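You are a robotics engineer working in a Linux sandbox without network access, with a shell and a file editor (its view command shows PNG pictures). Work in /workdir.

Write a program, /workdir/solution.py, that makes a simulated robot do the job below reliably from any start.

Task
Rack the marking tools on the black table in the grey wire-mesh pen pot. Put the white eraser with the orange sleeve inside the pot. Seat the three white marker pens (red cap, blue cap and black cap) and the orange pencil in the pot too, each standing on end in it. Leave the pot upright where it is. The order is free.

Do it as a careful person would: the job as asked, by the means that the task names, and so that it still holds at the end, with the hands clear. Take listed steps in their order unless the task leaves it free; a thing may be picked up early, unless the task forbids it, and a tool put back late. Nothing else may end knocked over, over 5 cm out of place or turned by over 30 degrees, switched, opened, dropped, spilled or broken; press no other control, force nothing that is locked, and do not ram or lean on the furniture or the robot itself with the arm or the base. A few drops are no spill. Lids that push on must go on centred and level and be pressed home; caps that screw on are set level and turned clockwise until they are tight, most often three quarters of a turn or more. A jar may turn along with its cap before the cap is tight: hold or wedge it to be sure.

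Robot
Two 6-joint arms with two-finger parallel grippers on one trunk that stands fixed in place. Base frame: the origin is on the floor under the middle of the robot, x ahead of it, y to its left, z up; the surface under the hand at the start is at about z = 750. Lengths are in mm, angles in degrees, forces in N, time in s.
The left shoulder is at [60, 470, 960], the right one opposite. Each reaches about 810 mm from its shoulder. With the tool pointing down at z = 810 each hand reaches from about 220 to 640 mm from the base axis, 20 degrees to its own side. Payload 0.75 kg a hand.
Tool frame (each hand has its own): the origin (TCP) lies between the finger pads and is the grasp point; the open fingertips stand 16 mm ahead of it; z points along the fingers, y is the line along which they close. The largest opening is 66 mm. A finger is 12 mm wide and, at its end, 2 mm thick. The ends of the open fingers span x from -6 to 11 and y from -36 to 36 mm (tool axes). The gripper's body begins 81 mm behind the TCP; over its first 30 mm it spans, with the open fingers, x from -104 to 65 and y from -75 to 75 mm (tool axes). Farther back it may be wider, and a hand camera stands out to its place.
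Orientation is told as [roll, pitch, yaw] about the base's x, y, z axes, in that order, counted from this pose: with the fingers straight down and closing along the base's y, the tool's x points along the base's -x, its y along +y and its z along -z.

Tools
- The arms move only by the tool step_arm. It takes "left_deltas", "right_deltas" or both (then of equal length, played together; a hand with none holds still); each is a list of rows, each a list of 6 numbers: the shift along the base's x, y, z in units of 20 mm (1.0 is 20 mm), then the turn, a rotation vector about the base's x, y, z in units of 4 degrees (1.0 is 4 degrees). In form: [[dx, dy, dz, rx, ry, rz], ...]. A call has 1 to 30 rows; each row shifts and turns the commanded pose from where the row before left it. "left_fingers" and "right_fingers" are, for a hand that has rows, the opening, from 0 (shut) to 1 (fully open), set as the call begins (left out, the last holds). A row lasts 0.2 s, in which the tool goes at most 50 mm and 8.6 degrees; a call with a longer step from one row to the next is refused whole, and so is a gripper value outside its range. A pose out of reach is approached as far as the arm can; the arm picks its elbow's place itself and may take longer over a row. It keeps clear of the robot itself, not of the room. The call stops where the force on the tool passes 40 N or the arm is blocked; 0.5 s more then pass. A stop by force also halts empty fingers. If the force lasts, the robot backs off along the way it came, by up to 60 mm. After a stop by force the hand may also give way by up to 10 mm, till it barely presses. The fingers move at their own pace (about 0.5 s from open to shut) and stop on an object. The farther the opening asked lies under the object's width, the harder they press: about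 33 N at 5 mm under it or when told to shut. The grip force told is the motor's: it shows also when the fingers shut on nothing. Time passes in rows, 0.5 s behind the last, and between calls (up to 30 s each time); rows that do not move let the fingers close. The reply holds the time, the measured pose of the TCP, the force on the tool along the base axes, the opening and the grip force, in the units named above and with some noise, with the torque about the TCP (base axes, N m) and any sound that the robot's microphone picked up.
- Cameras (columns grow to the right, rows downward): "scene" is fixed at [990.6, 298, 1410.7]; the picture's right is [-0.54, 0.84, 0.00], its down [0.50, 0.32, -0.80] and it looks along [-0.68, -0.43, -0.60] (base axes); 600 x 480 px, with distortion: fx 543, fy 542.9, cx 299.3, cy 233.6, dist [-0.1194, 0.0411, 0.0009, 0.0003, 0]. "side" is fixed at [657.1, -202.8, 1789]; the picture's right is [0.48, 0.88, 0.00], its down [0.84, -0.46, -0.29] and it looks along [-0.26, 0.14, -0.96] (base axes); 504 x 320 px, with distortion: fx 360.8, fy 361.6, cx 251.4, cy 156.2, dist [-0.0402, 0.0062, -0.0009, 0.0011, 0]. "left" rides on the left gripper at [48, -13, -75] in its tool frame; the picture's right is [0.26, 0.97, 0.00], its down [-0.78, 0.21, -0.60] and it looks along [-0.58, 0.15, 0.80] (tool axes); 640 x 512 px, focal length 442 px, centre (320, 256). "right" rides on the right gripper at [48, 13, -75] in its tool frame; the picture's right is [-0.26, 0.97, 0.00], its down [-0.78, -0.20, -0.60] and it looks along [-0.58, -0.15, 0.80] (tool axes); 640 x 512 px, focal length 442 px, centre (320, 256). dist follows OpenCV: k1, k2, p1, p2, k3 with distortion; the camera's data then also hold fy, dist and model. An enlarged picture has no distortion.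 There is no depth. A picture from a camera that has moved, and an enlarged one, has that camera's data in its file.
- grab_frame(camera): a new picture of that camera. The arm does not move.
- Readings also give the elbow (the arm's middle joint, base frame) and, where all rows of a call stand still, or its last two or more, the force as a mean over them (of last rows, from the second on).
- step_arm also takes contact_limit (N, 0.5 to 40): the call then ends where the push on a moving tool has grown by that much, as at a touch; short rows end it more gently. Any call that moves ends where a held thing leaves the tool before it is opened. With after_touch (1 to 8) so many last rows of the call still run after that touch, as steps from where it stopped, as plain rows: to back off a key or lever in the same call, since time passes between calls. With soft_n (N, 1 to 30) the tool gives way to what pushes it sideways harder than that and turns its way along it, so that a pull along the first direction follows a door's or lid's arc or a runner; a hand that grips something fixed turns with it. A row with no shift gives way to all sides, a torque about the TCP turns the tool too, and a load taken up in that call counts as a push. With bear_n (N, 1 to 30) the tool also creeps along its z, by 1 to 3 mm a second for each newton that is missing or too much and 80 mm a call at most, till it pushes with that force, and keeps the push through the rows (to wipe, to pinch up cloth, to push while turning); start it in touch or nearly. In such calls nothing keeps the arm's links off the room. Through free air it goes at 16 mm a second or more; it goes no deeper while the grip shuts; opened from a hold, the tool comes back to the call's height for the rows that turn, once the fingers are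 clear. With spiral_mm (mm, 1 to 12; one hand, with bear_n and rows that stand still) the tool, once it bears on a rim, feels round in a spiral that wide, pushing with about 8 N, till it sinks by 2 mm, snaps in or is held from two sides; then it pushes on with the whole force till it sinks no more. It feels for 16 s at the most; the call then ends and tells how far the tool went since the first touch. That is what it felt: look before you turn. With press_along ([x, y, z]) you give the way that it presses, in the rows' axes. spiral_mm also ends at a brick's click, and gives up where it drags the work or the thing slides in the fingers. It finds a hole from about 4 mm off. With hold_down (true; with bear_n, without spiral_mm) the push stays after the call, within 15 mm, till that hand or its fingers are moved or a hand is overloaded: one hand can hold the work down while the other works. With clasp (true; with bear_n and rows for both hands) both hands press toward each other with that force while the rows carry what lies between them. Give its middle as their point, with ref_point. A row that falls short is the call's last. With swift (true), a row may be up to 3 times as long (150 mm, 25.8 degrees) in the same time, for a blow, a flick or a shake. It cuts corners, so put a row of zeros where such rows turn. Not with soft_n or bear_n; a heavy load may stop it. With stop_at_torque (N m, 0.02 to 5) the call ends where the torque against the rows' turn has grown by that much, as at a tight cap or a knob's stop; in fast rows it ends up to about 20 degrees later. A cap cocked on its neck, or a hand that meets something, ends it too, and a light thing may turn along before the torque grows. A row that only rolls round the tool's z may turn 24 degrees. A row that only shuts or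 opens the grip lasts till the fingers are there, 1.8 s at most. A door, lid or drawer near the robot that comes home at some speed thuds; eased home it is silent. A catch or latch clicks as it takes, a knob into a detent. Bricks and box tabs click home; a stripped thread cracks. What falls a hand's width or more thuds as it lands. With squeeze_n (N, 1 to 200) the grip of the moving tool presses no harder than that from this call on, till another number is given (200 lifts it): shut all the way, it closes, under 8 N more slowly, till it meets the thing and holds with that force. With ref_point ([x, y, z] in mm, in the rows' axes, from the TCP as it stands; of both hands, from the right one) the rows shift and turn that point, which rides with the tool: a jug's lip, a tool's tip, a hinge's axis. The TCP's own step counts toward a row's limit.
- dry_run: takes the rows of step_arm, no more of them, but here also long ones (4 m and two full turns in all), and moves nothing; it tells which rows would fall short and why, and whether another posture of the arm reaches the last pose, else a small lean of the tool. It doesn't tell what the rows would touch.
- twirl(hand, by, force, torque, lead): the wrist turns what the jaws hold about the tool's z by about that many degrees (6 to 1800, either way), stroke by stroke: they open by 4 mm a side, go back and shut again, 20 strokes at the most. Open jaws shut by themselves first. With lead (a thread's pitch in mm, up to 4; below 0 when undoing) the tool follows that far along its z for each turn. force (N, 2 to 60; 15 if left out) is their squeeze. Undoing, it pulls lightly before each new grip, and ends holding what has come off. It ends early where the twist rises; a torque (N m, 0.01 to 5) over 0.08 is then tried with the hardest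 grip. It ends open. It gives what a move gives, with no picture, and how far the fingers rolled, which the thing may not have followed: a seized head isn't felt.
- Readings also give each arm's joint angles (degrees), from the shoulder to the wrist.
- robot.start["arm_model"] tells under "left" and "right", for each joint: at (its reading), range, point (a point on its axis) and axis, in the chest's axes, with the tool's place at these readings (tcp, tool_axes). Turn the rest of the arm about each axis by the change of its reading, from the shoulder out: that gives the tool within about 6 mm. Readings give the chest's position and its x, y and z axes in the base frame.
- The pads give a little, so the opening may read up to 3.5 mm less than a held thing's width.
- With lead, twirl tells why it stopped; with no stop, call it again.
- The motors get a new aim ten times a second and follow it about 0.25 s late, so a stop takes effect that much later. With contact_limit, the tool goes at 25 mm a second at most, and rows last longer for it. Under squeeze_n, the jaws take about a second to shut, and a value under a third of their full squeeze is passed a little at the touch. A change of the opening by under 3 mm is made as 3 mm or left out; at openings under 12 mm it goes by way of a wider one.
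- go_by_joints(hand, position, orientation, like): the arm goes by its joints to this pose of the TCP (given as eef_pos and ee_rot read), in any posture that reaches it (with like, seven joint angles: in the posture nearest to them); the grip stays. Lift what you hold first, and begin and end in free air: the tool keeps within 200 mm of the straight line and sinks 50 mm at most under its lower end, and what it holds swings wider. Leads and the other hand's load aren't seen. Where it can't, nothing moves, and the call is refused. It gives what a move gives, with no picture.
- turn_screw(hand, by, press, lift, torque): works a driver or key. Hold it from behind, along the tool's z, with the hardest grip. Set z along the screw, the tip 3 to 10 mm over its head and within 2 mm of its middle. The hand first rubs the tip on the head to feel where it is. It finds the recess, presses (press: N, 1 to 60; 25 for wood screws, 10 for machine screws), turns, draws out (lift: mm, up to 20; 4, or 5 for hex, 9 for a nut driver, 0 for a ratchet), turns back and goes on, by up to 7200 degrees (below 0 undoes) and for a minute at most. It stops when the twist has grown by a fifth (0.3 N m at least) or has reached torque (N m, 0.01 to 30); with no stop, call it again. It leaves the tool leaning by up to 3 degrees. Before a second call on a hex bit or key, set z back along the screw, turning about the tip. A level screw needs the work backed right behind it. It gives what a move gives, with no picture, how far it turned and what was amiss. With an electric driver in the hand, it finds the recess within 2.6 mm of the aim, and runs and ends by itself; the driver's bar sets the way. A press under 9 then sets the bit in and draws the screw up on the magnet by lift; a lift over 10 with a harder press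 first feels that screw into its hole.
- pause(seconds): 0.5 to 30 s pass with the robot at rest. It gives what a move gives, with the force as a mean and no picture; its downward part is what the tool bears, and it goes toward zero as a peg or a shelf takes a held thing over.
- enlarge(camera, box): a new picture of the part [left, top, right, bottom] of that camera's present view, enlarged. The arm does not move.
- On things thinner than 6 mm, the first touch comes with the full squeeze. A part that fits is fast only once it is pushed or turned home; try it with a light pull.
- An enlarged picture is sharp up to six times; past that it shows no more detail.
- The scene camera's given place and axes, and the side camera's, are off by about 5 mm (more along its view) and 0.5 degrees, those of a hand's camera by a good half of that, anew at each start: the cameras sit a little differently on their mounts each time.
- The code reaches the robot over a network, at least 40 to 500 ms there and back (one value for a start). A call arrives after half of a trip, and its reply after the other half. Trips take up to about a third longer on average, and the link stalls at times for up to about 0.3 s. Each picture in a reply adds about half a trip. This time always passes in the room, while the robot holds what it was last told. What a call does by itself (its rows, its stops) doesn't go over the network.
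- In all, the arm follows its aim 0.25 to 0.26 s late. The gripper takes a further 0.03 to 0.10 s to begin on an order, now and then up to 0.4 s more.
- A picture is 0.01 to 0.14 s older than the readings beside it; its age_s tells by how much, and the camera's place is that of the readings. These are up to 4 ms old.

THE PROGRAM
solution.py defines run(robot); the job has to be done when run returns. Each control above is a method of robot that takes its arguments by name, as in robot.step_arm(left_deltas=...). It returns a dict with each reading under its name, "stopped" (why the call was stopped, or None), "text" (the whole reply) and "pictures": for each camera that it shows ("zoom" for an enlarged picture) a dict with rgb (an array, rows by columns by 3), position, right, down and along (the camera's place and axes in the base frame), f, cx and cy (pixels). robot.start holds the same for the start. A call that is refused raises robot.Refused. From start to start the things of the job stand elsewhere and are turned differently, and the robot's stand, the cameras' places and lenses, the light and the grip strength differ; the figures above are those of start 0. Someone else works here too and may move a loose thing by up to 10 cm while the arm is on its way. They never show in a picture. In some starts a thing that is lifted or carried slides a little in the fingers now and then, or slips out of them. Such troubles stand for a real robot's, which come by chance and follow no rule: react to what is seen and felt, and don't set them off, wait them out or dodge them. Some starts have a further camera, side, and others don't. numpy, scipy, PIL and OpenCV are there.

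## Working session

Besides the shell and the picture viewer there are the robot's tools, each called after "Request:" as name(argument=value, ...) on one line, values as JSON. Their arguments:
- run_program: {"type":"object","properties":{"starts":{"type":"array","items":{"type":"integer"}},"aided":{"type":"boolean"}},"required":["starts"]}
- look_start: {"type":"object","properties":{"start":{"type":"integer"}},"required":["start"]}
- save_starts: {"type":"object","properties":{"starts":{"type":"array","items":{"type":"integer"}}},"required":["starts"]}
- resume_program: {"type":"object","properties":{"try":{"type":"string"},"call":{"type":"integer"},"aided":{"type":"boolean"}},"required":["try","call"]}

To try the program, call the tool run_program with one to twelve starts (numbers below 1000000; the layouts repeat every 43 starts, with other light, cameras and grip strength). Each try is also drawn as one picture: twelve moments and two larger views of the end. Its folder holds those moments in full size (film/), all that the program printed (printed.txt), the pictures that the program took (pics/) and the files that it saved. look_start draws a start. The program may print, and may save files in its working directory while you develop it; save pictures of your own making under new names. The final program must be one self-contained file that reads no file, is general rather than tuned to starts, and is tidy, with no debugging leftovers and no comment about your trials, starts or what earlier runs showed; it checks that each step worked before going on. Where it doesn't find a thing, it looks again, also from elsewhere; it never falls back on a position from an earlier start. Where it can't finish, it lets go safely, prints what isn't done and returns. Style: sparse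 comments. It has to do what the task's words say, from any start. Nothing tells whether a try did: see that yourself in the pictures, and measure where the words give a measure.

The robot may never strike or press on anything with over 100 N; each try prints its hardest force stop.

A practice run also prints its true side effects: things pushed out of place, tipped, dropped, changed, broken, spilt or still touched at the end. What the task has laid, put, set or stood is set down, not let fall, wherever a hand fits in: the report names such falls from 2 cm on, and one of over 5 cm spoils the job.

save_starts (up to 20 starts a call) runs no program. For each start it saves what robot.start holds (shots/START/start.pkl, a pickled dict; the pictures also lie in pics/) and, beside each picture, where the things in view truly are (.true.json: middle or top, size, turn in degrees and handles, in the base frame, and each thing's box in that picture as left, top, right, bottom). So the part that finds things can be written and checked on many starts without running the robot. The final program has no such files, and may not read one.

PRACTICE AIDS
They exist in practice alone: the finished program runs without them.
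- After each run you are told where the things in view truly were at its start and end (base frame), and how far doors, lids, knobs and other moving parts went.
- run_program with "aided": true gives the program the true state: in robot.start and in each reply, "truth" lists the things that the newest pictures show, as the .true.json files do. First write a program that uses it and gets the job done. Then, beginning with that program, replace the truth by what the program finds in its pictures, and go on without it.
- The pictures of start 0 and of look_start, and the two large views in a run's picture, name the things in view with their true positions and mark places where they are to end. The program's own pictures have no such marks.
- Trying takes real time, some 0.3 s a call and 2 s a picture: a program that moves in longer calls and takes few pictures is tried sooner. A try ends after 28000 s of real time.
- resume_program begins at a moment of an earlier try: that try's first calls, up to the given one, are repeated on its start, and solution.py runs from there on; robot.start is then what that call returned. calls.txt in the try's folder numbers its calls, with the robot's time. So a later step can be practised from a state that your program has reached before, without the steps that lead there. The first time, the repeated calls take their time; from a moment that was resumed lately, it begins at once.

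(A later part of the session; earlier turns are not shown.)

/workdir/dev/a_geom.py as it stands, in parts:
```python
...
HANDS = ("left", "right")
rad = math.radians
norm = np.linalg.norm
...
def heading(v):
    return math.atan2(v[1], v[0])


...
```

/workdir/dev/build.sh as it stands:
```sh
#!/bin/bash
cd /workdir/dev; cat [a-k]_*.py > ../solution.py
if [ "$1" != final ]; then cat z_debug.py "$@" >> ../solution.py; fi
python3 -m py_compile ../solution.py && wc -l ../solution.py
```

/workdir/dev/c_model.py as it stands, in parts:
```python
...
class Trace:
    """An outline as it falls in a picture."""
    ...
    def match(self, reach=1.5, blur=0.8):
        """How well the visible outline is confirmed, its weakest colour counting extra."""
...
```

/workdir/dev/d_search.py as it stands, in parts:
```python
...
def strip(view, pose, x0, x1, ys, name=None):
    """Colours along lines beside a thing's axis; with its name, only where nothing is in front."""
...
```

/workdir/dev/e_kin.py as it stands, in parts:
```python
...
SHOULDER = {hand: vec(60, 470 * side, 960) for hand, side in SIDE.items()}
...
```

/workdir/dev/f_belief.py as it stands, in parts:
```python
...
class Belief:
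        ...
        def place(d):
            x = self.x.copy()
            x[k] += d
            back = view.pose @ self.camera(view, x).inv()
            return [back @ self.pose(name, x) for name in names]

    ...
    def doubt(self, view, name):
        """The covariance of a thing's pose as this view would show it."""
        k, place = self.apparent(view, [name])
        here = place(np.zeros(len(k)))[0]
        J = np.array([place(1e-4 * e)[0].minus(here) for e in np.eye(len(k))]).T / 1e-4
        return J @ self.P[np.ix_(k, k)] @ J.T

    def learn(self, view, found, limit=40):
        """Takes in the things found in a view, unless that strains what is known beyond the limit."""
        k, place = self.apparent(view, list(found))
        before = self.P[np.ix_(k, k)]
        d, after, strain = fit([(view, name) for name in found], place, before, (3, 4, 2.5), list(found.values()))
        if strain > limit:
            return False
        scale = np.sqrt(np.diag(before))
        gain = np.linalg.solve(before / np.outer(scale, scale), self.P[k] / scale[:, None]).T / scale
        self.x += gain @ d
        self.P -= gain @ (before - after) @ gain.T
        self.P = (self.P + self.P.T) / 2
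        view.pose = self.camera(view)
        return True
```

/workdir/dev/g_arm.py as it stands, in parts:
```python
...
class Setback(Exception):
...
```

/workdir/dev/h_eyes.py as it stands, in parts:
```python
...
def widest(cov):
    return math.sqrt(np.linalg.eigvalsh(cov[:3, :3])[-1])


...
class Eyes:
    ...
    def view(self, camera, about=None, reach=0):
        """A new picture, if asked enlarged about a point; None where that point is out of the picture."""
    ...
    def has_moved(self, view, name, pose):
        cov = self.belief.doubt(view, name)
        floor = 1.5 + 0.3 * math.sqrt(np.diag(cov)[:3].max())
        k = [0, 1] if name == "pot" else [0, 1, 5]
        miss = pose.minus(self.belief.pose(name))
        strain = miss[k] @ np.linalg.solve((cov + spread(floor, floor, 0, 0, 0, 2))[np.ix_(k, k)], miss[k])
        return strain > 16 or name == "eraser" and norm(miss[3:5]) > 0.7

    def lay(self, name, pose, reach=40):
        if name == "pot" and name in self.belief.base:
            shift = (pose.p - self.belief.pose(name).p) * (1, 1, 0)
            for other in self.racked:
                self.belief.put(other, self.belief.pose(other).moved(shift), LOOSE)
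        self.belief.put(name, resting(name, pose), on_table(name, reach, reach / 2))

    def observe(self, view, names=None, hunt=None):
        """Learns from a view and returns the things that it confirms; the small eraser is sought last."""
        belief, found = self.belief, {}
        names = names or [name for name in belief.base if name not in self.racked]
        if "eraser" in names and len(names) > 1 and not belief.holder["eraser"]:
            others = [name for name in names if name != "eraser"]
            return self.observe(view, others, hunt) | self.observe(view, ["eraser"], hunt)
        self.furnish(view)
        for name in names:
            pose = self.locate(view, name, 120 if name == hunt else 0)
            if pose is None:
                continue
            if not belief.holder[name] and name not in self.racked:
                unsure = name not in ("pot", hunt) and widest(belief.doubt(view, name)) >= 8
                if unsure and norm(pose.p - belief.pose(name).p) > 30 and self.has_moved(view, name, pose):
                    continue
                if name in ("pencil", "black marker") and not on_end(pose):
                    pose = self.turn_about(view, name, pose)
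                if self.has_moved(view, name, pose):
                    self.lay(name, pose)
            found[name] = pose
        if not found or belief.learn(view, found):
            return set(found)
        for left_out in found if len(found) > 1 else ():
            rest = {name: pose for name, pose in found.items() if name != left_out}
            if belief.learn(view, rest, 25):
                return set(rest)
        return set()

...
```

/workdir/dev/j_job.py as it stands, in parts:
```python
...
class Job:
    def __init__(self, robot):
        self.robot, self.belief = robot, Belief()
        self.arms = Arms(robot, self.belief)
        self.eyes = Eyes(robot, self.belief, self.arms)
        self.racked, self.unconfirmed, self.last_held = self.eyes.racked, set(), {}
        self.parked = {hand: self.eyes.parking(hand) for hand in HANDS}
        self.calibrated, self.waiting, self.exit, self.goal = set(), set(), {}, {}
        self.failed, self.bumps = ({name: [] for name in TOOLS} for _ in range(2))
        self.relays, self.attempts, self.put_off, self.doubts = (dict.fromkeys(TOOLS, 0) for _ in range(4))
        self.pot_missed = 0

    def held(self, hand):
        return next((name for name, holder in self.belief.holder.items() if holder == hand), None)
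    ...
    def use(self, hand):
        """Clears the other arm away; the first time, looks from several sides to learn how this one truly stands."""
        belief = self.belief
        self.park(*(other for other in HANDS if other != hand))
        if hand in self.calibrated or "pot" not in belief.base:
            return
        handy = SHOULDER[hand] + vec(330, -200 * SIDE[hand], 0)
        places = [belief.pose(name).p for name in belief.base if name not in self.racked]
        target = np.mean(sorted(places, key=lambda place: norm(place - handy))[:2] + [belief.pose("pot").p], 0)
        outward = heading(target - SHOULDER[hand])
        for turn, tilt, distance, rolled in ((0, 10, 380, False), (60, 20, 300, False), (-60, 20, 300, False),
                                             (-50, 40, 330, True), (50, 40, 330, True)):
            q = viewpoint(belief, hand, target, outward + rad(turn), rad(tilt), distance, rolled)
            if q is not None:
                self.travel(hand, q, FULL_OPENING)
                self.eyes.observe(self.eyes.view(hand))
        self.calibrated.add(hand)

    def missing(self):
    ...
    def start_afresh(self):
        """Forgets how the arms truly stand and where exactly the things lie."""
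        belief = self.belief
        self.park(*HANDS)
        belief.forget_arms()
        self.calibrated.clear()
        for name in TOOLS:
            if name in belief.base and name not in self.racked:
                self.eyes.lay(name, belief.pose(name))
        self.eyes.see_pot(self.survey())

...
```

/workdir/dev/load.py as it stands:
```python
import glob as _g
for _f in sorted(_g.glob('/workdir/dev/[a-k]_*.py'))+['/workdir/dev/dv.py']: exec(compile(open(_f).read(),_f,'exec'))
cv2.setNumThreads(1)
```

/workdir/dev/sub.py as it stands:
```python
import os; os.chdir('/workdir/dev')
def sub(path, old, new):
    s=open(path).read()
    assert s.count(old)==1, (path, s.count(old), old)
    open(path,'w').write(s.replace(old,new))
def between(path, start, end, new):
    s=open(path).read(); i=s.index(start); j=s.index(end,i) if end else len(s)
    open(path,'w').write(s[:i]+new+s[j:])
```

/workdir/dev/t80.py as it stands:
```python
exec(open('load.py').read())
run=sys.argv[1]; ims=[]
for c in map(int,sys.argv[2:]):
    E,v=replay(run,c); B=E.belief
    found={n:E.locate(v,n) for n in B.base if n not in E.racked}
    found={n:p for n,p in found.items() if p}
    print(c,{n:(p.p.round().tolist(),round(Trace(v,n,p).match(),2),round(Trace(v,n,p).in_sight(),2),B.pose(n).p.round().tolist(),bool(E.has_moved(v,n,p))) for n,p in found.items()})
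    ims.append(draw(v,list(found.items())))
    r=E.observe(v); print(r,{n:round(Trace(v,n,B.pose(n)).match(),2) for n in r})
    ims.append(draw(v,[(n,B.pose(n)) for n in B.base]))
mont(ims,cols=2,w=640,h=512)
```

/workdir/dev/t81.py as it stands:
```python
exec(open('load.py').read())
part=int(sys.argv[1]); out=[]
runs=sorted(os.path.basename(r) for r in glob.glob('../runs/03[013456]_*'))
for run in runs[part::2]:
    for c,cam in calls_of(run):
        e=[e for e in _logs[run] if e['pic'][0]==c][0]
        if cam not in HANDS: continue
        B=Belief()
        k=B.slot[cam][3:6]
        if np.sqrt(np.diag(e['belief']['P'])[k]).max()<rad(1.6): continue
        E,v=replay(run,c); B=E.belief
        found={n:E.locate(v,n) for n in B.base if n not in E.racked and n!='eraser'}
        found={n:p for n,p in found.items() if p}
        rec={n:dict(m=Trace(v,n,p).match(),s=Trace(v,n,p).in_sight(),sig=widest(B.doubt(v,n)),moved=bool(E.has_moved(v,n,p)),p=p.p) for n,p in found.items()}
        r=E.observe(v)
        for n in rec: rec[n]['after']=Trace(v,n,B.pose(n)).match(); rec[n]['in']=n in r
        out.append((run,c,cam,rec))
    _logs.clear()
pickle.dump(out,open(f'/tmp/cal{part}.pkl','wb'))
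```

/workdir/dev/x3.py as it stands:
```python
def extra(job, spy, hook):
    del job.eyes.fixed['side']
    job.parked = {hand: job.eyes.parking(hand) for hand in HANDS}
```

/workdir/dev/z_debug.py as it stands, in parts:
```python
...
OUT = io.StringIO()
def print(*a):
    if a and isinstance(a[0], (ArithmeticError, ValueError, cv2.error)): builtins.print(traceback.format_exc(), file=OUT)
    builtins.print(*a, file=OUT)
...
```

```bash
cd /workdir/dev && python3 - <<'EOF'
import pickle,numpy as np
R=sum((pickle.load(open(f'/tmp/cal{i}.pkl','rb')) for i in (0,1)),[])
print(len(R), 'n finds', np.bincount([len(r[3]) for r in R]))
for run,c,cam,rec in R:
    if any(x['after']<0.7*x['m'] or not x['in'] or x['moved'] for x in rec.values()):
        print(run,c,cam,{n[:3]:'m%.2f s%.1f sg%.0f a%.2f%s%s'%(x['m'],x['s'],x['sig'],x['after'],' MOVED'*x['moved'],' OUT'*(not x['in'])) for n,x in rec.items()})
p=[(round(x['m'],2),round(x['s'],1),len(rec)) for *_,rec in R for n,x in rec.items() if n=='pot']
print(sorted(p)[:40], len(p))
EOF
grep -hE "^\[[0-9]+\] t=" ../runs/03[0-6]_*/dbg.txt | grep -oE "[a-z]{3}@\[[^]]*\]( lean [0-9]+)? m-?[0-9.]+" | awk '{m=$NF; sub("m","",m); n=substr($0,1,3); t[n]++; if(m+0<0.15) l[n]++} END{for(n in t) print n,t[n],l[n]}'
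```

```text
149 n finds [ 0  8 50 61 23  7]
030_start459899 6 right {'red': 'm0.81 s1.0 sg30 a0.82', 'pot': 'm0.63 s1.0 sg28 a0.54', 'bla': 'm0.78 s1.0 sg23 a0.47 MOVED OUT'}
030_start459899 124 left {'red': 'm0.86 s0.3 sg27 a0.76 MOVED OUT', 'blu': 'm0.94 s1.0 sg23 a0.93', 'pot': 'm0.66 s1.0 sg25 a0.60'}
030_start625239 6 right {'red': 'm0.82 s0.9 sg33 a0.91', 'blu': 'm0.76 s0.2 sg27 a0.69', 'pen': 'm0.93 s0.7 sg23 a0.94 MOVED', 'pot': 'm0.59 s1.0 sg27 a0.51', 'bla': 'm0.69 s1.0 sg24 a0.68'}
030_start776630 6 right {'pot': 'm0.68 s1.0 sg28 a0.65', 'bla': 'm0.41 s0.7 sg23 a0.21 MOVED OUT'}
030_start887459 167 right {'pen': 'm0.60 s0.5 sg25 a0.97 MOVED', 'pot': 'm0.33 s0.9 sg28 a0.65'}
031_start565106 5 right {'pen': 'm0.71 s0.5 sg26 a0.72 MOVED', 'pot': 'm0.52 s1.0 sg27 a0.51', 'bla': 'm0.86 s0.9 sg25 a0.87'}
031_start658529 5 right {'red': 'm0.66 s1.0 sg35 a0.89', 'pen': 'm0.96 s1.0 sg25 a0.96', 'pot': 'm0.70 s1.0 sg27 a0.63', 'bla': 'm0.77 s1.0 sg24 a0.80 MOVED OUT'}
031_start658529 94 left {'red': 'm0.51 s0.9 sg25 a0.90 MOVED OUT', 'pot': 'm0.78 s0.4 sg27 a0.80'}
033_start105592 37 left {'red': 'm0.51 s0.8 sg25 a0.60 MOVED OUT', 'pot': 'm0.79 s0.4 sg27 a0.79'}
033_start274388 6 right {'pen': 'm0.92 s0.8 sg26 a0.93 MOVED', 'pot': 'm0.50 s1.0 sg25 a0.50'}
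033_start293110 6 right {'red': 'm0.91 s0.5 sg33 a0.92', 'pen': 'm0.75 s0.5 sg25 a0.98 MOVED', 'pot': 'm0.76 s0.4 sg27 a0.47', 'bla': 'm0.75 s1.0 sg23 a0.77'}
033_start756685 6 right {'red': 'm0.79 s1.0 sg30 a0.80', 'pot': 'm0.65 s1.0 sg28 a0.62', 'bla': 'm0.76 s0.8 sg23 a0.85 MOVED OUT'}
033_start756685 84 left {'red': 'm0.82 s1.0 sg27 a0.81', 'pen': 'm0.74 s0.7 sg24 a0.91 MOVED', 'blu': 'm0.91 s1.0 sg23 a0.91', 'pot': 'm0.62 s1.0 sg25 a0.58'}
033_start843119 6 right {'red': 'm0.50 s0.8 sg29 a0.45 MOVED', 'pen': 'm0.45 s0.7 sg25 a0.52', 'pot': 'm0.61 s1.0 sg28 a0.57'}
034_start127929 6 right {'red': 'm0.81 s1.0 sg32 a0.82', 'pen': 'm0.50 s0.9 sg26 a0.52', 'pot': 'm0.61 s0.7 sg27 a0.43', 'bla': 'm0.65 s1.0 sg24 a0.64'}
034_start127929 79 left {'red': 'm0.68 s0.9 sg27 a0.89', 'blu': 'm0.80 s0.5 sg22 a0.77', 'pen': 'm0.43 s0.7 sg23 a0.86 MOVED OUT', 'pot': 'm0.67 s1.0 sg25 a0.59'}
034_start127929 283 left {'pen': 'm0.79 s0.7 sg23 a0.87', 'pot': 'm0.65 s0.9 sg24 a0.66', 'bla': 'm0.61 s0.5 sg32 a0.40 MOVED OUT'}
034_start144966 6 left {'pen': 'm0.50 s0.7 sg25 a0.87 MOVED', 'blu': 'm0.90 s0.8 sg23 a0.90', 'pot': 'm0.71 s1.0 sg25 a0.65'}
034_start654176 31 right {'pen': 'm0.49 s0.9 sg23 a0.54 MOVED', 'red': 'm0.93 s1.0 sg32 a0.91', 'pot': 'm0.63 s1.0 sg31 a0.58'}
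034_start763400 6 right {'pen': 'm0.93 s0.9 sg25 a0.94', 'pot': 'm0.51 s1.0 sg27 a0.50', 'bla': 'm0.82 s0.9 sg24 a0.70 MOVED OUT'}
034_start763400 118 left {'blu': 'm0.87 s1.0 sg23 a0.88', 'red': 'm0.94 s1.0 sg23 a0.95', 'pen': 'm0.43 s0.7 sg27 a0.77 MOVED', 'pot': 'm0.84 s0.4 sg26 a0.75'}
035_start843119 6 right {'red': 'm0.46 s0.8 sg29 a0.49 MOVED', 'pen': 'm0.42 s0.7 sg25 a0.50', 'pot': 'm0.60 s1.0 sg28 a0.56'}
035_start921073 6 left {'blu': 'm0.88 s0.8 sg23 a0.89', 'pen': 'm0.69 s0.7 sg25 a0.80 MOVED', 'pot': 'm0.64 s1.0 sg25 a0.59'}
036_start133654 5 right {'pen': 'm0.86 s0.8 sg25 a0.77 MOVED OUT', 'pot': 'm0.55 s0.6 sg25 a0.53'}
036_start211995 5 right {'pen': 'm0.89 s0.7 sg27 a0.93 MOVED', 'pot': 'm0.48 s1.0 sg26 a0.47'}
036_start211995 119 left {'pen': 'm0.57 s0.7 sg23 a0.73 MOVED', 'blu': 'm0.83 s0.9 sg23 a0.83', 'pot': 'm0.67 s0.9 sg27 a0.67'}
036_start5293 5 right {'red': 'm0.85 s1.0 sg33 a0.84', 'pen': 'm0.89 s0.8 sg27 a0.89 MOVED', 'pot': 'm0.70 s0.8 sg28 a0.51', 'bla': 'm0.64 s1.0 sg24 a0.65'}
036_start688387 5 right {'pen': 'm0.87 s0.6 sg26 a0.96', 'pot': 'm0.54 s1.0 sg27 a0.50', 'bla': 'm0.85 s0.9 sg27 a-0.14 MOVED OUT'}
036_start815301 89 left {'blu': 'm0.85 s1.0 sg23 a0.86', 'red': 'm0.92 s1.0 sg24 a0.92', 'pen': 'm0.45 s0.7 sg27 a0.68 MOVED', 'pot': 'm0.78 s0.5 sg27 a0.75'}
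030_start588311 88 left {'red': 'm0.93 s1.0 sg25 a0.92', 'blu': 'm0.47 s0.8 sg22 a0.76 MOVED OUT', 'pot': 'm0.83 s0.3 sg25 a0.77'}
030_start732099 6 right {'red': 'm0.69 s0.4 sg32 a0.41 MOVED OUT', 'pen': 'm0.98 s0.4 sg26 a0.99', 'pot': 'm0.49 s0.5 sg28 a0.77', 'bla': 'm0.79 s0.7 sg23 a0.75'}
030_start742757 54 left {'red': 'm0.88 s1.0 sg24 a0.88', 'pot': 'm0.68 s1.0 sg26 a0.64', 'bla': 'm0.57 s0.6 sg25 a0.55 MOVED'}
030_start881265 6 right {'red': 'm0.85 s0.7 sg34 a0.80 MOVED OUT', 'pen': 'm0.96 s0.9 sg25 a0.97', 'pot': 'm0.22 s0.4 sg29 a0.54', 'bla': 'm0.78 s0.7 sg23 a0.81 MOVED OUT'}
030_start945926 6 left {'blu': 'm0.49 s0.6 sg23 a0.89', 'pot': 'm0.68 s1.0 sg26 a0.62', 'bla': 'm0.81 s0.6 sg30 a0.56'}
030_start945926 199 right {'pen': 'm0.98 s0.6 sg25 a0.96 MOVED', 'pot': 'm0.63 s0.8 sg25 a0.64', 'bla': 'm0.74 s1.0 sg23 a0.73'}
031_start579870 107 left {'red': 'm0.92 s1.0 sg26 a0.92', 'blu': 'm0.48 s0.5 sg23 a0.74 MOVED', 'pot': 'm0.64 s0.9 sg25 a0.60'}
031_start820533 5 right {'pot': 'm0.63 s1.0 sg28 a0.61', 'bla': 'm0.42 s0.7 sg24 a0.15 MOVED OUT'}
031_start887459 5 right {'red': 'm0.89 s0.6 sg33 a0.64 MOVED OUT', 'pot': 'm0.58 s1.0 sg29 a0.67'}
031_start887459 56 left {'pen': 'm0.43 s0.6 sg25 a0.89 MOVED', 'red': 'm0.94 s1.0 sg25 a0.94', 'pot': 'm0.28 s1.0 sg28 a0.45'}
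031_start93028 5 right {'red': 'm0.78 s1.0 sg33 a0.92', 'blu': 'm0.90 s0.4 sg28 a0.91', 'pen': 'm0.93 s0.6 sg24 a0.95 MOVED', 'pot': 'm0.57 s1.0 sg27 a0.49', 'bla': 'm0.70 s1.0 sg25 a0.69'}
031_start93028 84 left {'red': 'm0.96 s1.0 sg24 a0.96', 'blu': 'm0.90 s0.7 sg23 a0.89', 'pot': 'm0.75 s0.7 sg26 a0.51'}
031_start965406 5 left {'red': 'm0.73 s0.3 sg27 a0.72', 'blu': 'm0.47 s0.8 sg24 a0.42 MOVED', 'pen': 'm0.62 s0.7 sg26 a0.64 MOVED', 'pot': 'm0.62 s1.0 sg26 a0.61'}
033_start286275 6 right {'red': 'm0.69 s0.5 sg32 a0.64', 'pen': 'm0.98 s0.4 sg26 a0.99 MOVED', 'pot': 'm0.78 s0.6 sg28 a0.60', 'bla': 'm0.81 s0.6 sg23 a0.81'}
033_start322168 6 left {'blu': 'm0.92 s1.0 sg24 a0.91', 'pen': 'm0.80 s0.9 sg24 a0.79 MOVED', 'pot': 'm0.66 s1.0 sg27 a0.51', 'bla': 'm0.64 s0.9 sg31 a0.74'}
033_start666038 87 left {'red': 'm0.88 s0.9 sg24 a0.86', 'blu': 'm0.80 s0.8 sg23 a0.78', 'pen': 'm0.90 s0.4 sg24 a0.96 MOVED', 'pot': 'm0.68 s1.0 sg26 a0.63', 'bla': 'm0.67 s1.0 sg33 a0.66'}
033_start986706 6 right {'pen': 'm0.60 s0.5 sg25 a0.77', 'red': 'm0.49 s0.7 sg34 a0.69 MOVED OUT', 'bla': 'm0.76 s0.7 sg23 a0.73'}
034_start116072 6 right {'red': 'm0.78 s0.9 sg30 a0.79', 'pot': 'm0.62 s0.5 sg27 a0.36', 'bla': 'm0.64 s1.0 sg24 a0.63'}
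034_start138059 57 left {'red': 'm0.82 s0.3 sg27 a0.79', 'pen': 'm0.79 s0.6 sg25 a0.95 MOVED', 'pot': 'm0.73 s1.0 sg27 a0.70'}
034_start817148 6 right {'red': 'm0.74 s1.0 sg33 a0.83', 'pen': 'm0.91 s0.7 sg23 a0.91 MOVED', 'blu': 'm0.78 s0.3 sg27 a0.68', 'pot': 'm0.49 s1.0 sg27 a0.45', 'bla': 'm0.68 s1.0 sg24 a0.68'}
035_start499470 177 right {'pen': 'm0.60 s0.5 sg25 a0.95 MOVED', 'pot': 'm0.53 s0.9 sg28 a0.59'}
035_start668677 88 left {'red': 'm0.49 s0.9 sg25 a0.43 MOVED OUT', 'pot': 'm0.78 s0.4 sg27 a0.78'}
035_start887827 6 left {'pen': 'm0.90 s0.4 sg23 a0.93 MOVED', 'red': 'm0.74 s0.9 sg28 a0.93'}
035_start979247 6 left {'pot': 'm0.62 s1.0 sg25 a0.62', 'bla': 'm0.66 s0.7 sg27 a0.76 MOVED OUT'}
036_start138419 65 right {'red': 'm0.78 s1.0 sg34 a0.77', 'pot': 'm0.56 s1.0 sg28 a0.54', 'bla': 'm0.61 s0.3 sg22 a0.64 MOVED OUT'}
036_start28477 82 left {'pen': 'm0.89 s0.3 sg24 a0.96 MOVED', 'red': 'm0.90 s0.8 sg24 a0.90', 'blu': 'm0.78 s0.9 sg23 a0.87', 'pot': 'm0.66 s0.9 sg26 a0.63', 'bla': 'm0.76 s0.8 sg33 a0.70 MOVED'}
036_start501601 5 left {'red': 'm0.85 s1.0 sg28 a0.94', 'pen': 'm0.87 s0.4 sg24 a0.36 MOVED OUT'}
036_start589716 5 right {'red': 'm0.84 s1.0 sg30 a0.84', 'pot': 'm0.69 s1.0 sg28 a0.62', 'bla': 'm0.76 s1.0 sg24 a0.54 MOVED OUT'}
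036_start589716 126 left {'red': 'm0.71 s1.0 sg27 a0.77', 'blu': 'm0.91 s1.0 sg23 a0.91', 'pen': 'm0.54 s0.8 sg24 a0.88 MOVED', 'pot': 'm0.66 s1.0 sg25 a0.62'}
036_start752737 83 left {'red': 'm0.94 s1.0 sg26 a0.08', 'pot': 'm0.25 s0.5 sg26 a-0.03'}
036_start752737 142 left {'pot': 'm0.24 s0.5 sg26 a-0.09', 'red': 'm0.93 s1.0 sg26 a0.06'}
036_start752737 219 left {'pot': 'm0.33 s0.5 sg26 a-0.12', 'red': 'm0.93 s1.0 sg26 a0.06'}
036_start926524 5 left {'red': 'm0.94 s1.0 sg24 a0.94', 'pen': 'm0.60 s0.4 sg25 a0.26 MOVED OUT', 'pot': 'm0.67 s1.0 sg27 a0.65'}
036_start926524 229 left {'pen': 'm0.50 s0.7 sg24 a0.24 MOVED OUT', 'pot': 'm0.67 s1.0 sg28 a0.66'}
036_start926524 322 right {'pen': 'm0.55 s1.0 sg26 a0.91 MOVED', 'pot': 'm0.68 s1.0 sg30 a0.64', 'bla': 'm0.69 s1.0 sg23 a0.69'}
[(np.float64(0.22), np.float64(0.4), 4), (np.float64(0.24), np.float64(0.5), 2), (np.float64(0.24), np.float64(1.0), 2), (np.float64(0.25), np.float64(0.5), 2), (np.float64(0.27), np.float64(1.0), 3), (np.float64(0.28), np.float64(1.0), 3), (np.float64(0.31), np.float64(0.5), 2), (np.float64(0.31), np.float64(1.0), 2), (np.float64(0.33), np.float64(0.5), 2), (np.float64(0.33), np.float64(0.5), 3), (np.float64(0.33), np.float64(0.9), 2), (np.float64(0.34), np.float64(1.0), 3), (np.float64(0.4), np.float64(1.0), 5), (np.float64(0.42), np.float64(0.3), 3), (np.float64(0.48), np.float64(1.0), 2), (np.float64(0.49), np.float64(0.5), 4), (np.float64(0.49), np.float64(1.0), 5), (np.float64(0.5), np.float64(1.0), 2), (np.float64(0.51), np.float64(1.0), 3), (np.float64(0.52), np.float64(1.0), 3), (np.float64(0.53), np.float64(0.8), 2), (np.float64(0.53), np.float64(0.9), 2), (np.float64(0.54), np.float64(0.4), 2), (np.float64(0.54), np.float64(0.6), 2), (np.float64(0.54), np.float64(1.0), 3), (np.float64(0.55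), np.float64(0.6), 2), (np.float64(0.55), np.float64(0.6), 3), (np.float64(0.55), np.float64(1.0), 3), (np.float64(0.55), np.float64(1.0), 3), (np.float64(0.55), np.float64(1.0), 4), (np.float64(0.56), np.float64(0.8), 2), (np.float64(0.56), np.float64(1.0), 3), (np.float64(0.56), np.float64(1.0), 5), (np.float64(0.57), np.float64(0.8), 1), (np.float64(0.57), np.float64(1.0), 3), (np.float64(0.57), np.float64(1.0), 3), (np.float64(0.57), np.float64(1.0), 5), (np.float64(0.58), np.float64(0.8), 2), (np.float64(0.58), np.float64(1.0), 2), (np.float64(0.58), np.float64(1.0), 3)] 143
blu 1761 
era 1900 
red 1709 4
pen 2630 3
bla 2309 2
pot 4294 88
```

```bash
cd /workdir/dev && python3 - <<'EOF'
import glob,re,collections
C=collections.Counter()
for f in sorted(glob.glob('../runs/0[23][0-9]_*/dbg.txt')):
    if int(f.split('/')[2][:3])<29: continue
    L=open(f).read().split('\n')
    for h in('left','right'):
        v=[m.group(1) for l in L for m in [re.match(r'\[\d+\] t=\d+ %s:(.*)'%h,l)] if m][:5]
        if not v: continue
        e=sum(not x.strip() for x in v); C[e]+=1
        if e>=2: print(f,h,[len(x.split('@'))-1 for x in v])
print(C)
EOF
```

```text
../runs/036_start752737/dbg.txt left [2, 0, 0, 0, 1]
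Counter({0: 170, 1: 1, 3: 1})
```

```bash
cd /workdir/dev && python3 - <<'EOF'
from sub import *
sub('f_belief.py','''        """Takes in the things found in a view, unless that strains what is known beyond the limit."""''',
'''        """Takes in the things found in a view, unless they strain what is known or don't fit together."""''')
sub('f_belief.py','''        if strain > limit:
            return False
''','''        spoilt = (Trace(view, name, fitted).match() < Trace(view, name, pose).match() - 0.5
                  for (name, pose), fitted in zip(found.items(), place(d)))
        if strain > limit or any(spoilt):
            return False
''')
sub('h_eyes.py','''        for left_out in found if len(found) > 1 else ():
''','''        weakest_first = sorted(found, key=lambda name: Trace(view, name, found[name]).match())
        for left_out in weakest_first if len(found) > 1 else ():
''')
sub('h_eyes.py','''                unsure = name not in ("pot", hunt) and widest(belief.doubt(view, name)) >= 8
                if unsure and norm(pose.p - belief.pose(name).p) > 30 and self.has_moved(view, name, pose):
                    continue
''','''                if name != hunt and self.far_fetched(view, name, pose):
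                    continue
''')
sub('h_eyes.py','''    def lay(self, name, pose, reach=40):''','''    def far_fetched(self, view, name, pose):
        """Whether a find is too weak, or too far off, to trust while the view is uncertain itself."""
        if widest(self.belief.doubt(view, name)) < 8:
            return False
        if name == "pot":
            return view.camera in HANDS and Trace(view, name, pose).match() < 0.35
        return norm(pose.p - self.belief.pose(name).p) > 30 and self.has_moved(view, name, pose)

    def lay(self, name, pose, reach=40):''')
sub('j_job.py','''        outward = heading(target - SHOULDER[hand])
''','''        outward, blind = heading(target - SHOULDER[hand]) + rad((0, 25, -25)[self.fresh_starts % 3]), 0
''')
sub('j_job.py','''                self.eyes.observe(self.eyes.view(hand))
        self.calibrated.add(hand)
''','''                blind += not self.eyes.observe(self.eyes.view(hand))
        if blind > 2 and not any(belief.holder.values()):
            self.start_afresh()
            raise Setback(f"the {hand} hand's pictures don't fit what is known")
        self.calibrated.add(hand)
''')
sub('j_job.py','''        self.pot_missed = 0

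    def held''','''        self.pot_missed = self.fresh_starts = 0

    def held''')
sub('j_job.py','''        self.calibrated.clear()
''','''        self.calibrated.clear()
        self.fresh_starts += 1
''')
EOF
python3 t80.py 036_start752737 83 142 219; grep -n "def viewpoint" -A32 *.py | cut -d- -f3- | head -50
```

```text
83 {'red marker': ([591.0, 185.0, 765.0], np.float64(0.94), np.float64(1.0), [582.0, 218.0, 759.0], False), 'pot': ([395.0, 75.0, 748.0], np.float64(0.25), np.float64(0.5), [450.0, 44.0, 750.0], False)}
{'red marker'} {'red marker': np.float64(0.92)}
142 {'pot': ([395.0, 75.0, 749.0], np.float64(0.24), np.float64(0.5), [452.0, 44.0, 749.0], False), 'red marker': ([591.0, 185.0, 766.0], np.float64(0.93), np.float64(1.0), [587.0, 217.0, 759.0], False)}
{'red marker'} {'red marker': np.float64(0.92)}
219 {'pot': ([395.0, 75.0, 748.0], np.float64(0.33), np.float64(0.48), [453.0, 41.0, 750.0], False), 'red marker': ([591.0, 185.0, 766.0], np.float64(0.93), np.float64(1.0), [589.0, 213.0, 759.0], False)}
{'red marker'} {'red marker': np.float64(0.91)}
i_plan.py:63:def viewpoint(belief, hand, target, azimuth, tilt, distance, rolled=False, watched=()):
    """The posture nearest to the wished one from which the hand's camera sees a target past the fingers."""
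    best, room = (math.inf, None), Room(belief)
    for turn in np.radians([0, 20, -20, 45, -45, 75, -75, 110, -110, 150, -150]):
        for more in np.radians([0, 15, -20, 30, 45]):
            for farther in (0, 50, 110, 190):
                R = pointing(azimuth + turn, tilt + more) @ rot_z(math.pi * rolled)
                ray = vec(48, 0, -75) + (distance + farther) * vec(-0.4, 0, 0.92)
                tool = Pose(target - R @ ray, R)
                q = belief.joints(hand, tool)
                cost = abs(turn) + 1.5 * abs(more) + farther / 120 + awkwardness(q)
                cost += 4 * room.veiled(tool(vec(48, 0, -75)), watched)
                if cost < best[0] and room.arm_gap(hand, q, tool) > 45:
                    best = (cost, q)
    return best[1]


def grip_width(name, grip):
    return 2 * float(SHAPES[name].half @ np.abs(grip.R[1]))


def squared(grip):
    """The grip as the closing fingers leave it: centred and flat against the pads."""
    k = 1 + np.argmax(np.abs(grip.R[1, 1:]))
    turn = turn_between(grip.R[:, k] * np.sign(grip.R[1, k]), vec(0, 1, 0))
    turned = Pose(PINCH, rot_of(turn)) @ grip.moved(-PINCH)
    return Pose(turned.p * (1, 0, 1), turned.R)


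def foot_of(name, grip):
    """The free end of a held thing and the direction from it to the fingers, in the tool frame."""
    back = grip.R[:, 0] * -math.copysign(1, grip.p @ grip.R[:, 0])
    return grip.p - back * SHAPES[name].length / 2, back
```

```bash
cd /workdir/dev && sed 's/^run=sys.argv\[1\]; ims=\[\]/Eyes.far_fetched=lambda *a: False\nrun=sys.argv[1]; ims=[]/' t80.py > /tmp/t80b.py && python3 /tmp/t80b.py 036_start752737 83 142 219 | grep "^{"; (timeout 560 python3 t81.py 0 > /tmp/o0.txt 2>&1 & timeout 560 python3 t81.py 1 > /tmp/o1.txt 2>&1; wait); cat /tmp/o0.txt /tmp/o1.txt; python3 - <<'EOF'
import pickle,numpy as np
R=sum((pickle.load(open(f'/tmp/cal{i}.pkl','rb')) for i in (0,1)),[])
print(len(R), np.bincount([sum(x['in'] for x in r[3].values()) for r in R]))
for run,c,cam,rec in R:
    if any(x['in'] and x['after']<0.45 or x['after']<0.3 for x in rec.values()):
        print(run,c,cam,{n[:3]:'m%.2f s%.1f sg%.0f a%.2f%s%s'%(x['m'],x['s'],x['sig'],x['after'],' MOVED'*x['moved'],' OUT'*(not x['in'])) for n,x in rec.items()})
EOF
./build.sh x3.py
```

```text
149 [ 0 26 48 49 19  7]
030_start739471 6 right {'pen': 'm0.91 s0.7 sg26 a0.92', 'pot': 'm0.57 s1.0 sg26 a0.44', 'bla': 'm0.79 s1.0 sg25 a0.80'}
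030_start776630 6 right {'pot': 'm0.68 s1.0 sg28 a0.65', 'bla': 'm0.41 s0.7 sg23 a0.21 MOVED OUT'}
030_start887459 6 left {'red': 'm0.94 s1.0 sg25 a0.93', 'pot': 'm0.24 s1.0 sg28 a0.16 OUT'}
030_start887459 167 right {'pen': 'm0.60 s0.5 sg25 a0.72 MOVED', 'pot': 'm0.33 s0.9 sg28 a-0.05 OUT'}
033_start843119 6 right {'red': 'm0.50 s0.8 sg29 a0.45 MOVED', 'pen': 'm0.45 s0.7 sg25 a0.52', 'pot': 'm0.61 s1.0 sg28 a0.57'}
034_start111820 6 left {'pen': 'm0.92 s0.7 sg25 a0.90', 'red': 'm0.86 s1.0 sg29 a0.86', 'blu': 'm0.66 s1.0 sg23 a0.79', 'pot': 'm0.40 s1.0 sg27 a0.40', 'bla': 'm0.40 s1.0 sg30 a0.90'}
034_start127929 6 right {'red': 'm0.81 s1.0 sg32 a0.82', 'pen': 'm0.50 s0.9 sg26 a0.52', 'pot': 'm0.61 s0.7 sg27 a0.43', 'bla': 'm0.65 s1.0 sg24 a0.64'}
036_start5293 50 left {'blu': 'm0.65 s0.3 sg22 a0.65', 'pen': 'm0.53 s0.7 sg23 a0.43', 'pot': 'm0.62 s1.0 sg25 a0.61'}
036_start688387 5 right {'pen': 'm0.87 s0.6 sg26 a0.96', 'pot': 'm0.54 s1.0 sg27 a0.50', 'bla': 'm0.85 s0.9 sg27 a-0.14 MOVED OUT'}
030_start732099 53 left {'red': 'm0.74 s1.0 sg27 a0.85', 'pen': 'm0.75 s0.8 sg25 a0.81', 'pot': 'm0.27 s1.0 sg27 a-0.08 OUT'}
030_start881265 6 right {'red': 'm0.85 s0.7 sg34 a0.22 MOVED OUT', 'pen': 'm0.96 s0.9 sg25 a0.97', 'pot': 'm0.22 s0.4 sg29 a-0.10 OUT', 'bla': 'm0.78 s0.7 sg23 a0.81 MOVED OUT'}
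031_start286132 5 right {'pen': 'm0.94 s0.8 sg25 a0.95', 'pot': 'm0.54 s0.6 sg25 a0.42'}
031_start820533 5 right {'pot': 'm0.63 s1.0 sg28 a0.61', 'bla': 'm0.42 s0.7 sg24 a0.15 MOVED OUT'}
031_start887459 56 left {'pen': 'm0.43 s0.6 sg25 a0.57 MOVED', 'red': 'm0.94 s1.0 sg25 a0.94', 'pot': 'm0.28 s1.0 sg28 a-0.07 OUT'}
031_start965406 5 left {'red': 'm0.73 s0.3 sg27 a0.72', 'blu': 'm0.47 s0.8 sg24 a0.42 MOVED', 'pen': 'm0.62 s0.7 sg26 a0.64 MOVED', 'pot': 'm0.62 s1.0 sg26 a0.61'}
033_start118337 6 right {'pen': 'm0.52 s0.5 sg25 a0.99', 'red': 'm0.77 s1.0 sg31 a0.75', 'pot': 'm0.33 s0.5 sg28 a-0.43 OUT'}
033_start286275 51 left {'red': 'm0.88 s1.0 sg27 a0.85', 'pen': 'm0.44 s0.8 sg25 a0.78', 'pot': 'm0.34 s1.0 sg27 a0.28 OUT'}
034_start116072 6 right {'red': 'm0.78 s0.9 sg30 a0.79', 'pot': 'm0.62 s0.5 sg27 a0.36', 'bla': 'm0.64 s1.0 sg24 a0.63'}
034_start817148 6 right {'red': 'm0.74 s1.0 sg33 a0.83', 'pen': 'm0.91 s0.7 sg23 a0.91 MOVED', 'blu': 'm0.78 s0.3 sg27 a0.68', 'pot': 'm0.49 s1.0 sg27 a0.45', 'bla': 'm0.68 s1.0 sg24 a0.68'}
035_start499470 6 left {'red': 'm0.91 s1.0 sg25 a0.91', 'pot': 'm0.31 s1.0 sg28 a-0.06 OUT'}
036_start752737 83 left {'red': 'm0.94 s1.0 sg26 a0.92', 'pot': 'm0.25 s0.5 sg26 a-0.36 OUT'}
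036_start752737 142 left {'pot': 'm0.24 s0.5 sg26 a-0.38 OUT', 'red': 'm0.93 s1.0 sg26 a0.92'}
036_start752737 219 left {'pot': 'm0.33 s0.5 sg26 a-0.25 OUT', 'red': 'm0.93 s1.0 sg26 a0.91'}
036_start752737 330 left {'pot': 'm0.31 s0.5 sg26 a0.02 OUT', 'red': 'm0.95 s1.0 sg26 a0.95'}
036_start926524 5 left {'red': 'm0.94 s1.0 sg24 a0.94', 'pen': 'm0.60 s0.4 sg25 a0.26 MOVED OUT', 'pot': 'm0.67 s1.0 sg27 a0.65'}
036_start926524 229 left {'pen': 'm0.50 s0.7 sg24 a0.24 MOVED OUT', 'pot': 'm0.67 s1.0 sg28 a0.66'}
2459 ../solution.pyTraceback (most recent call last):
  File "/tmp/t80b.py", line 1, in <module>
    exec(open('load.py').read())
    ~~~~^^^^^^^^^^^^^^^^^^^^^^^^
  File "<string>", line 2, in <module>
  File "/workdir/dev/dv.py", line 31, in <module>
    from mont import mont
ModuleNotFoundError: No module named 'mont'
```

```bash
cd /workdir/dev && cp /tmp/t80b.py t80b.py && python3 t80b.py 036_start752737 83 142 219 | grep "^{"
```

```text
{'red marker'} {'red marker': np.float64(0.92)}
{'red marker'} {'red marker': np.float64(0.92)}
{'red marker'} {'red marker': np.float64(0.91)}
```

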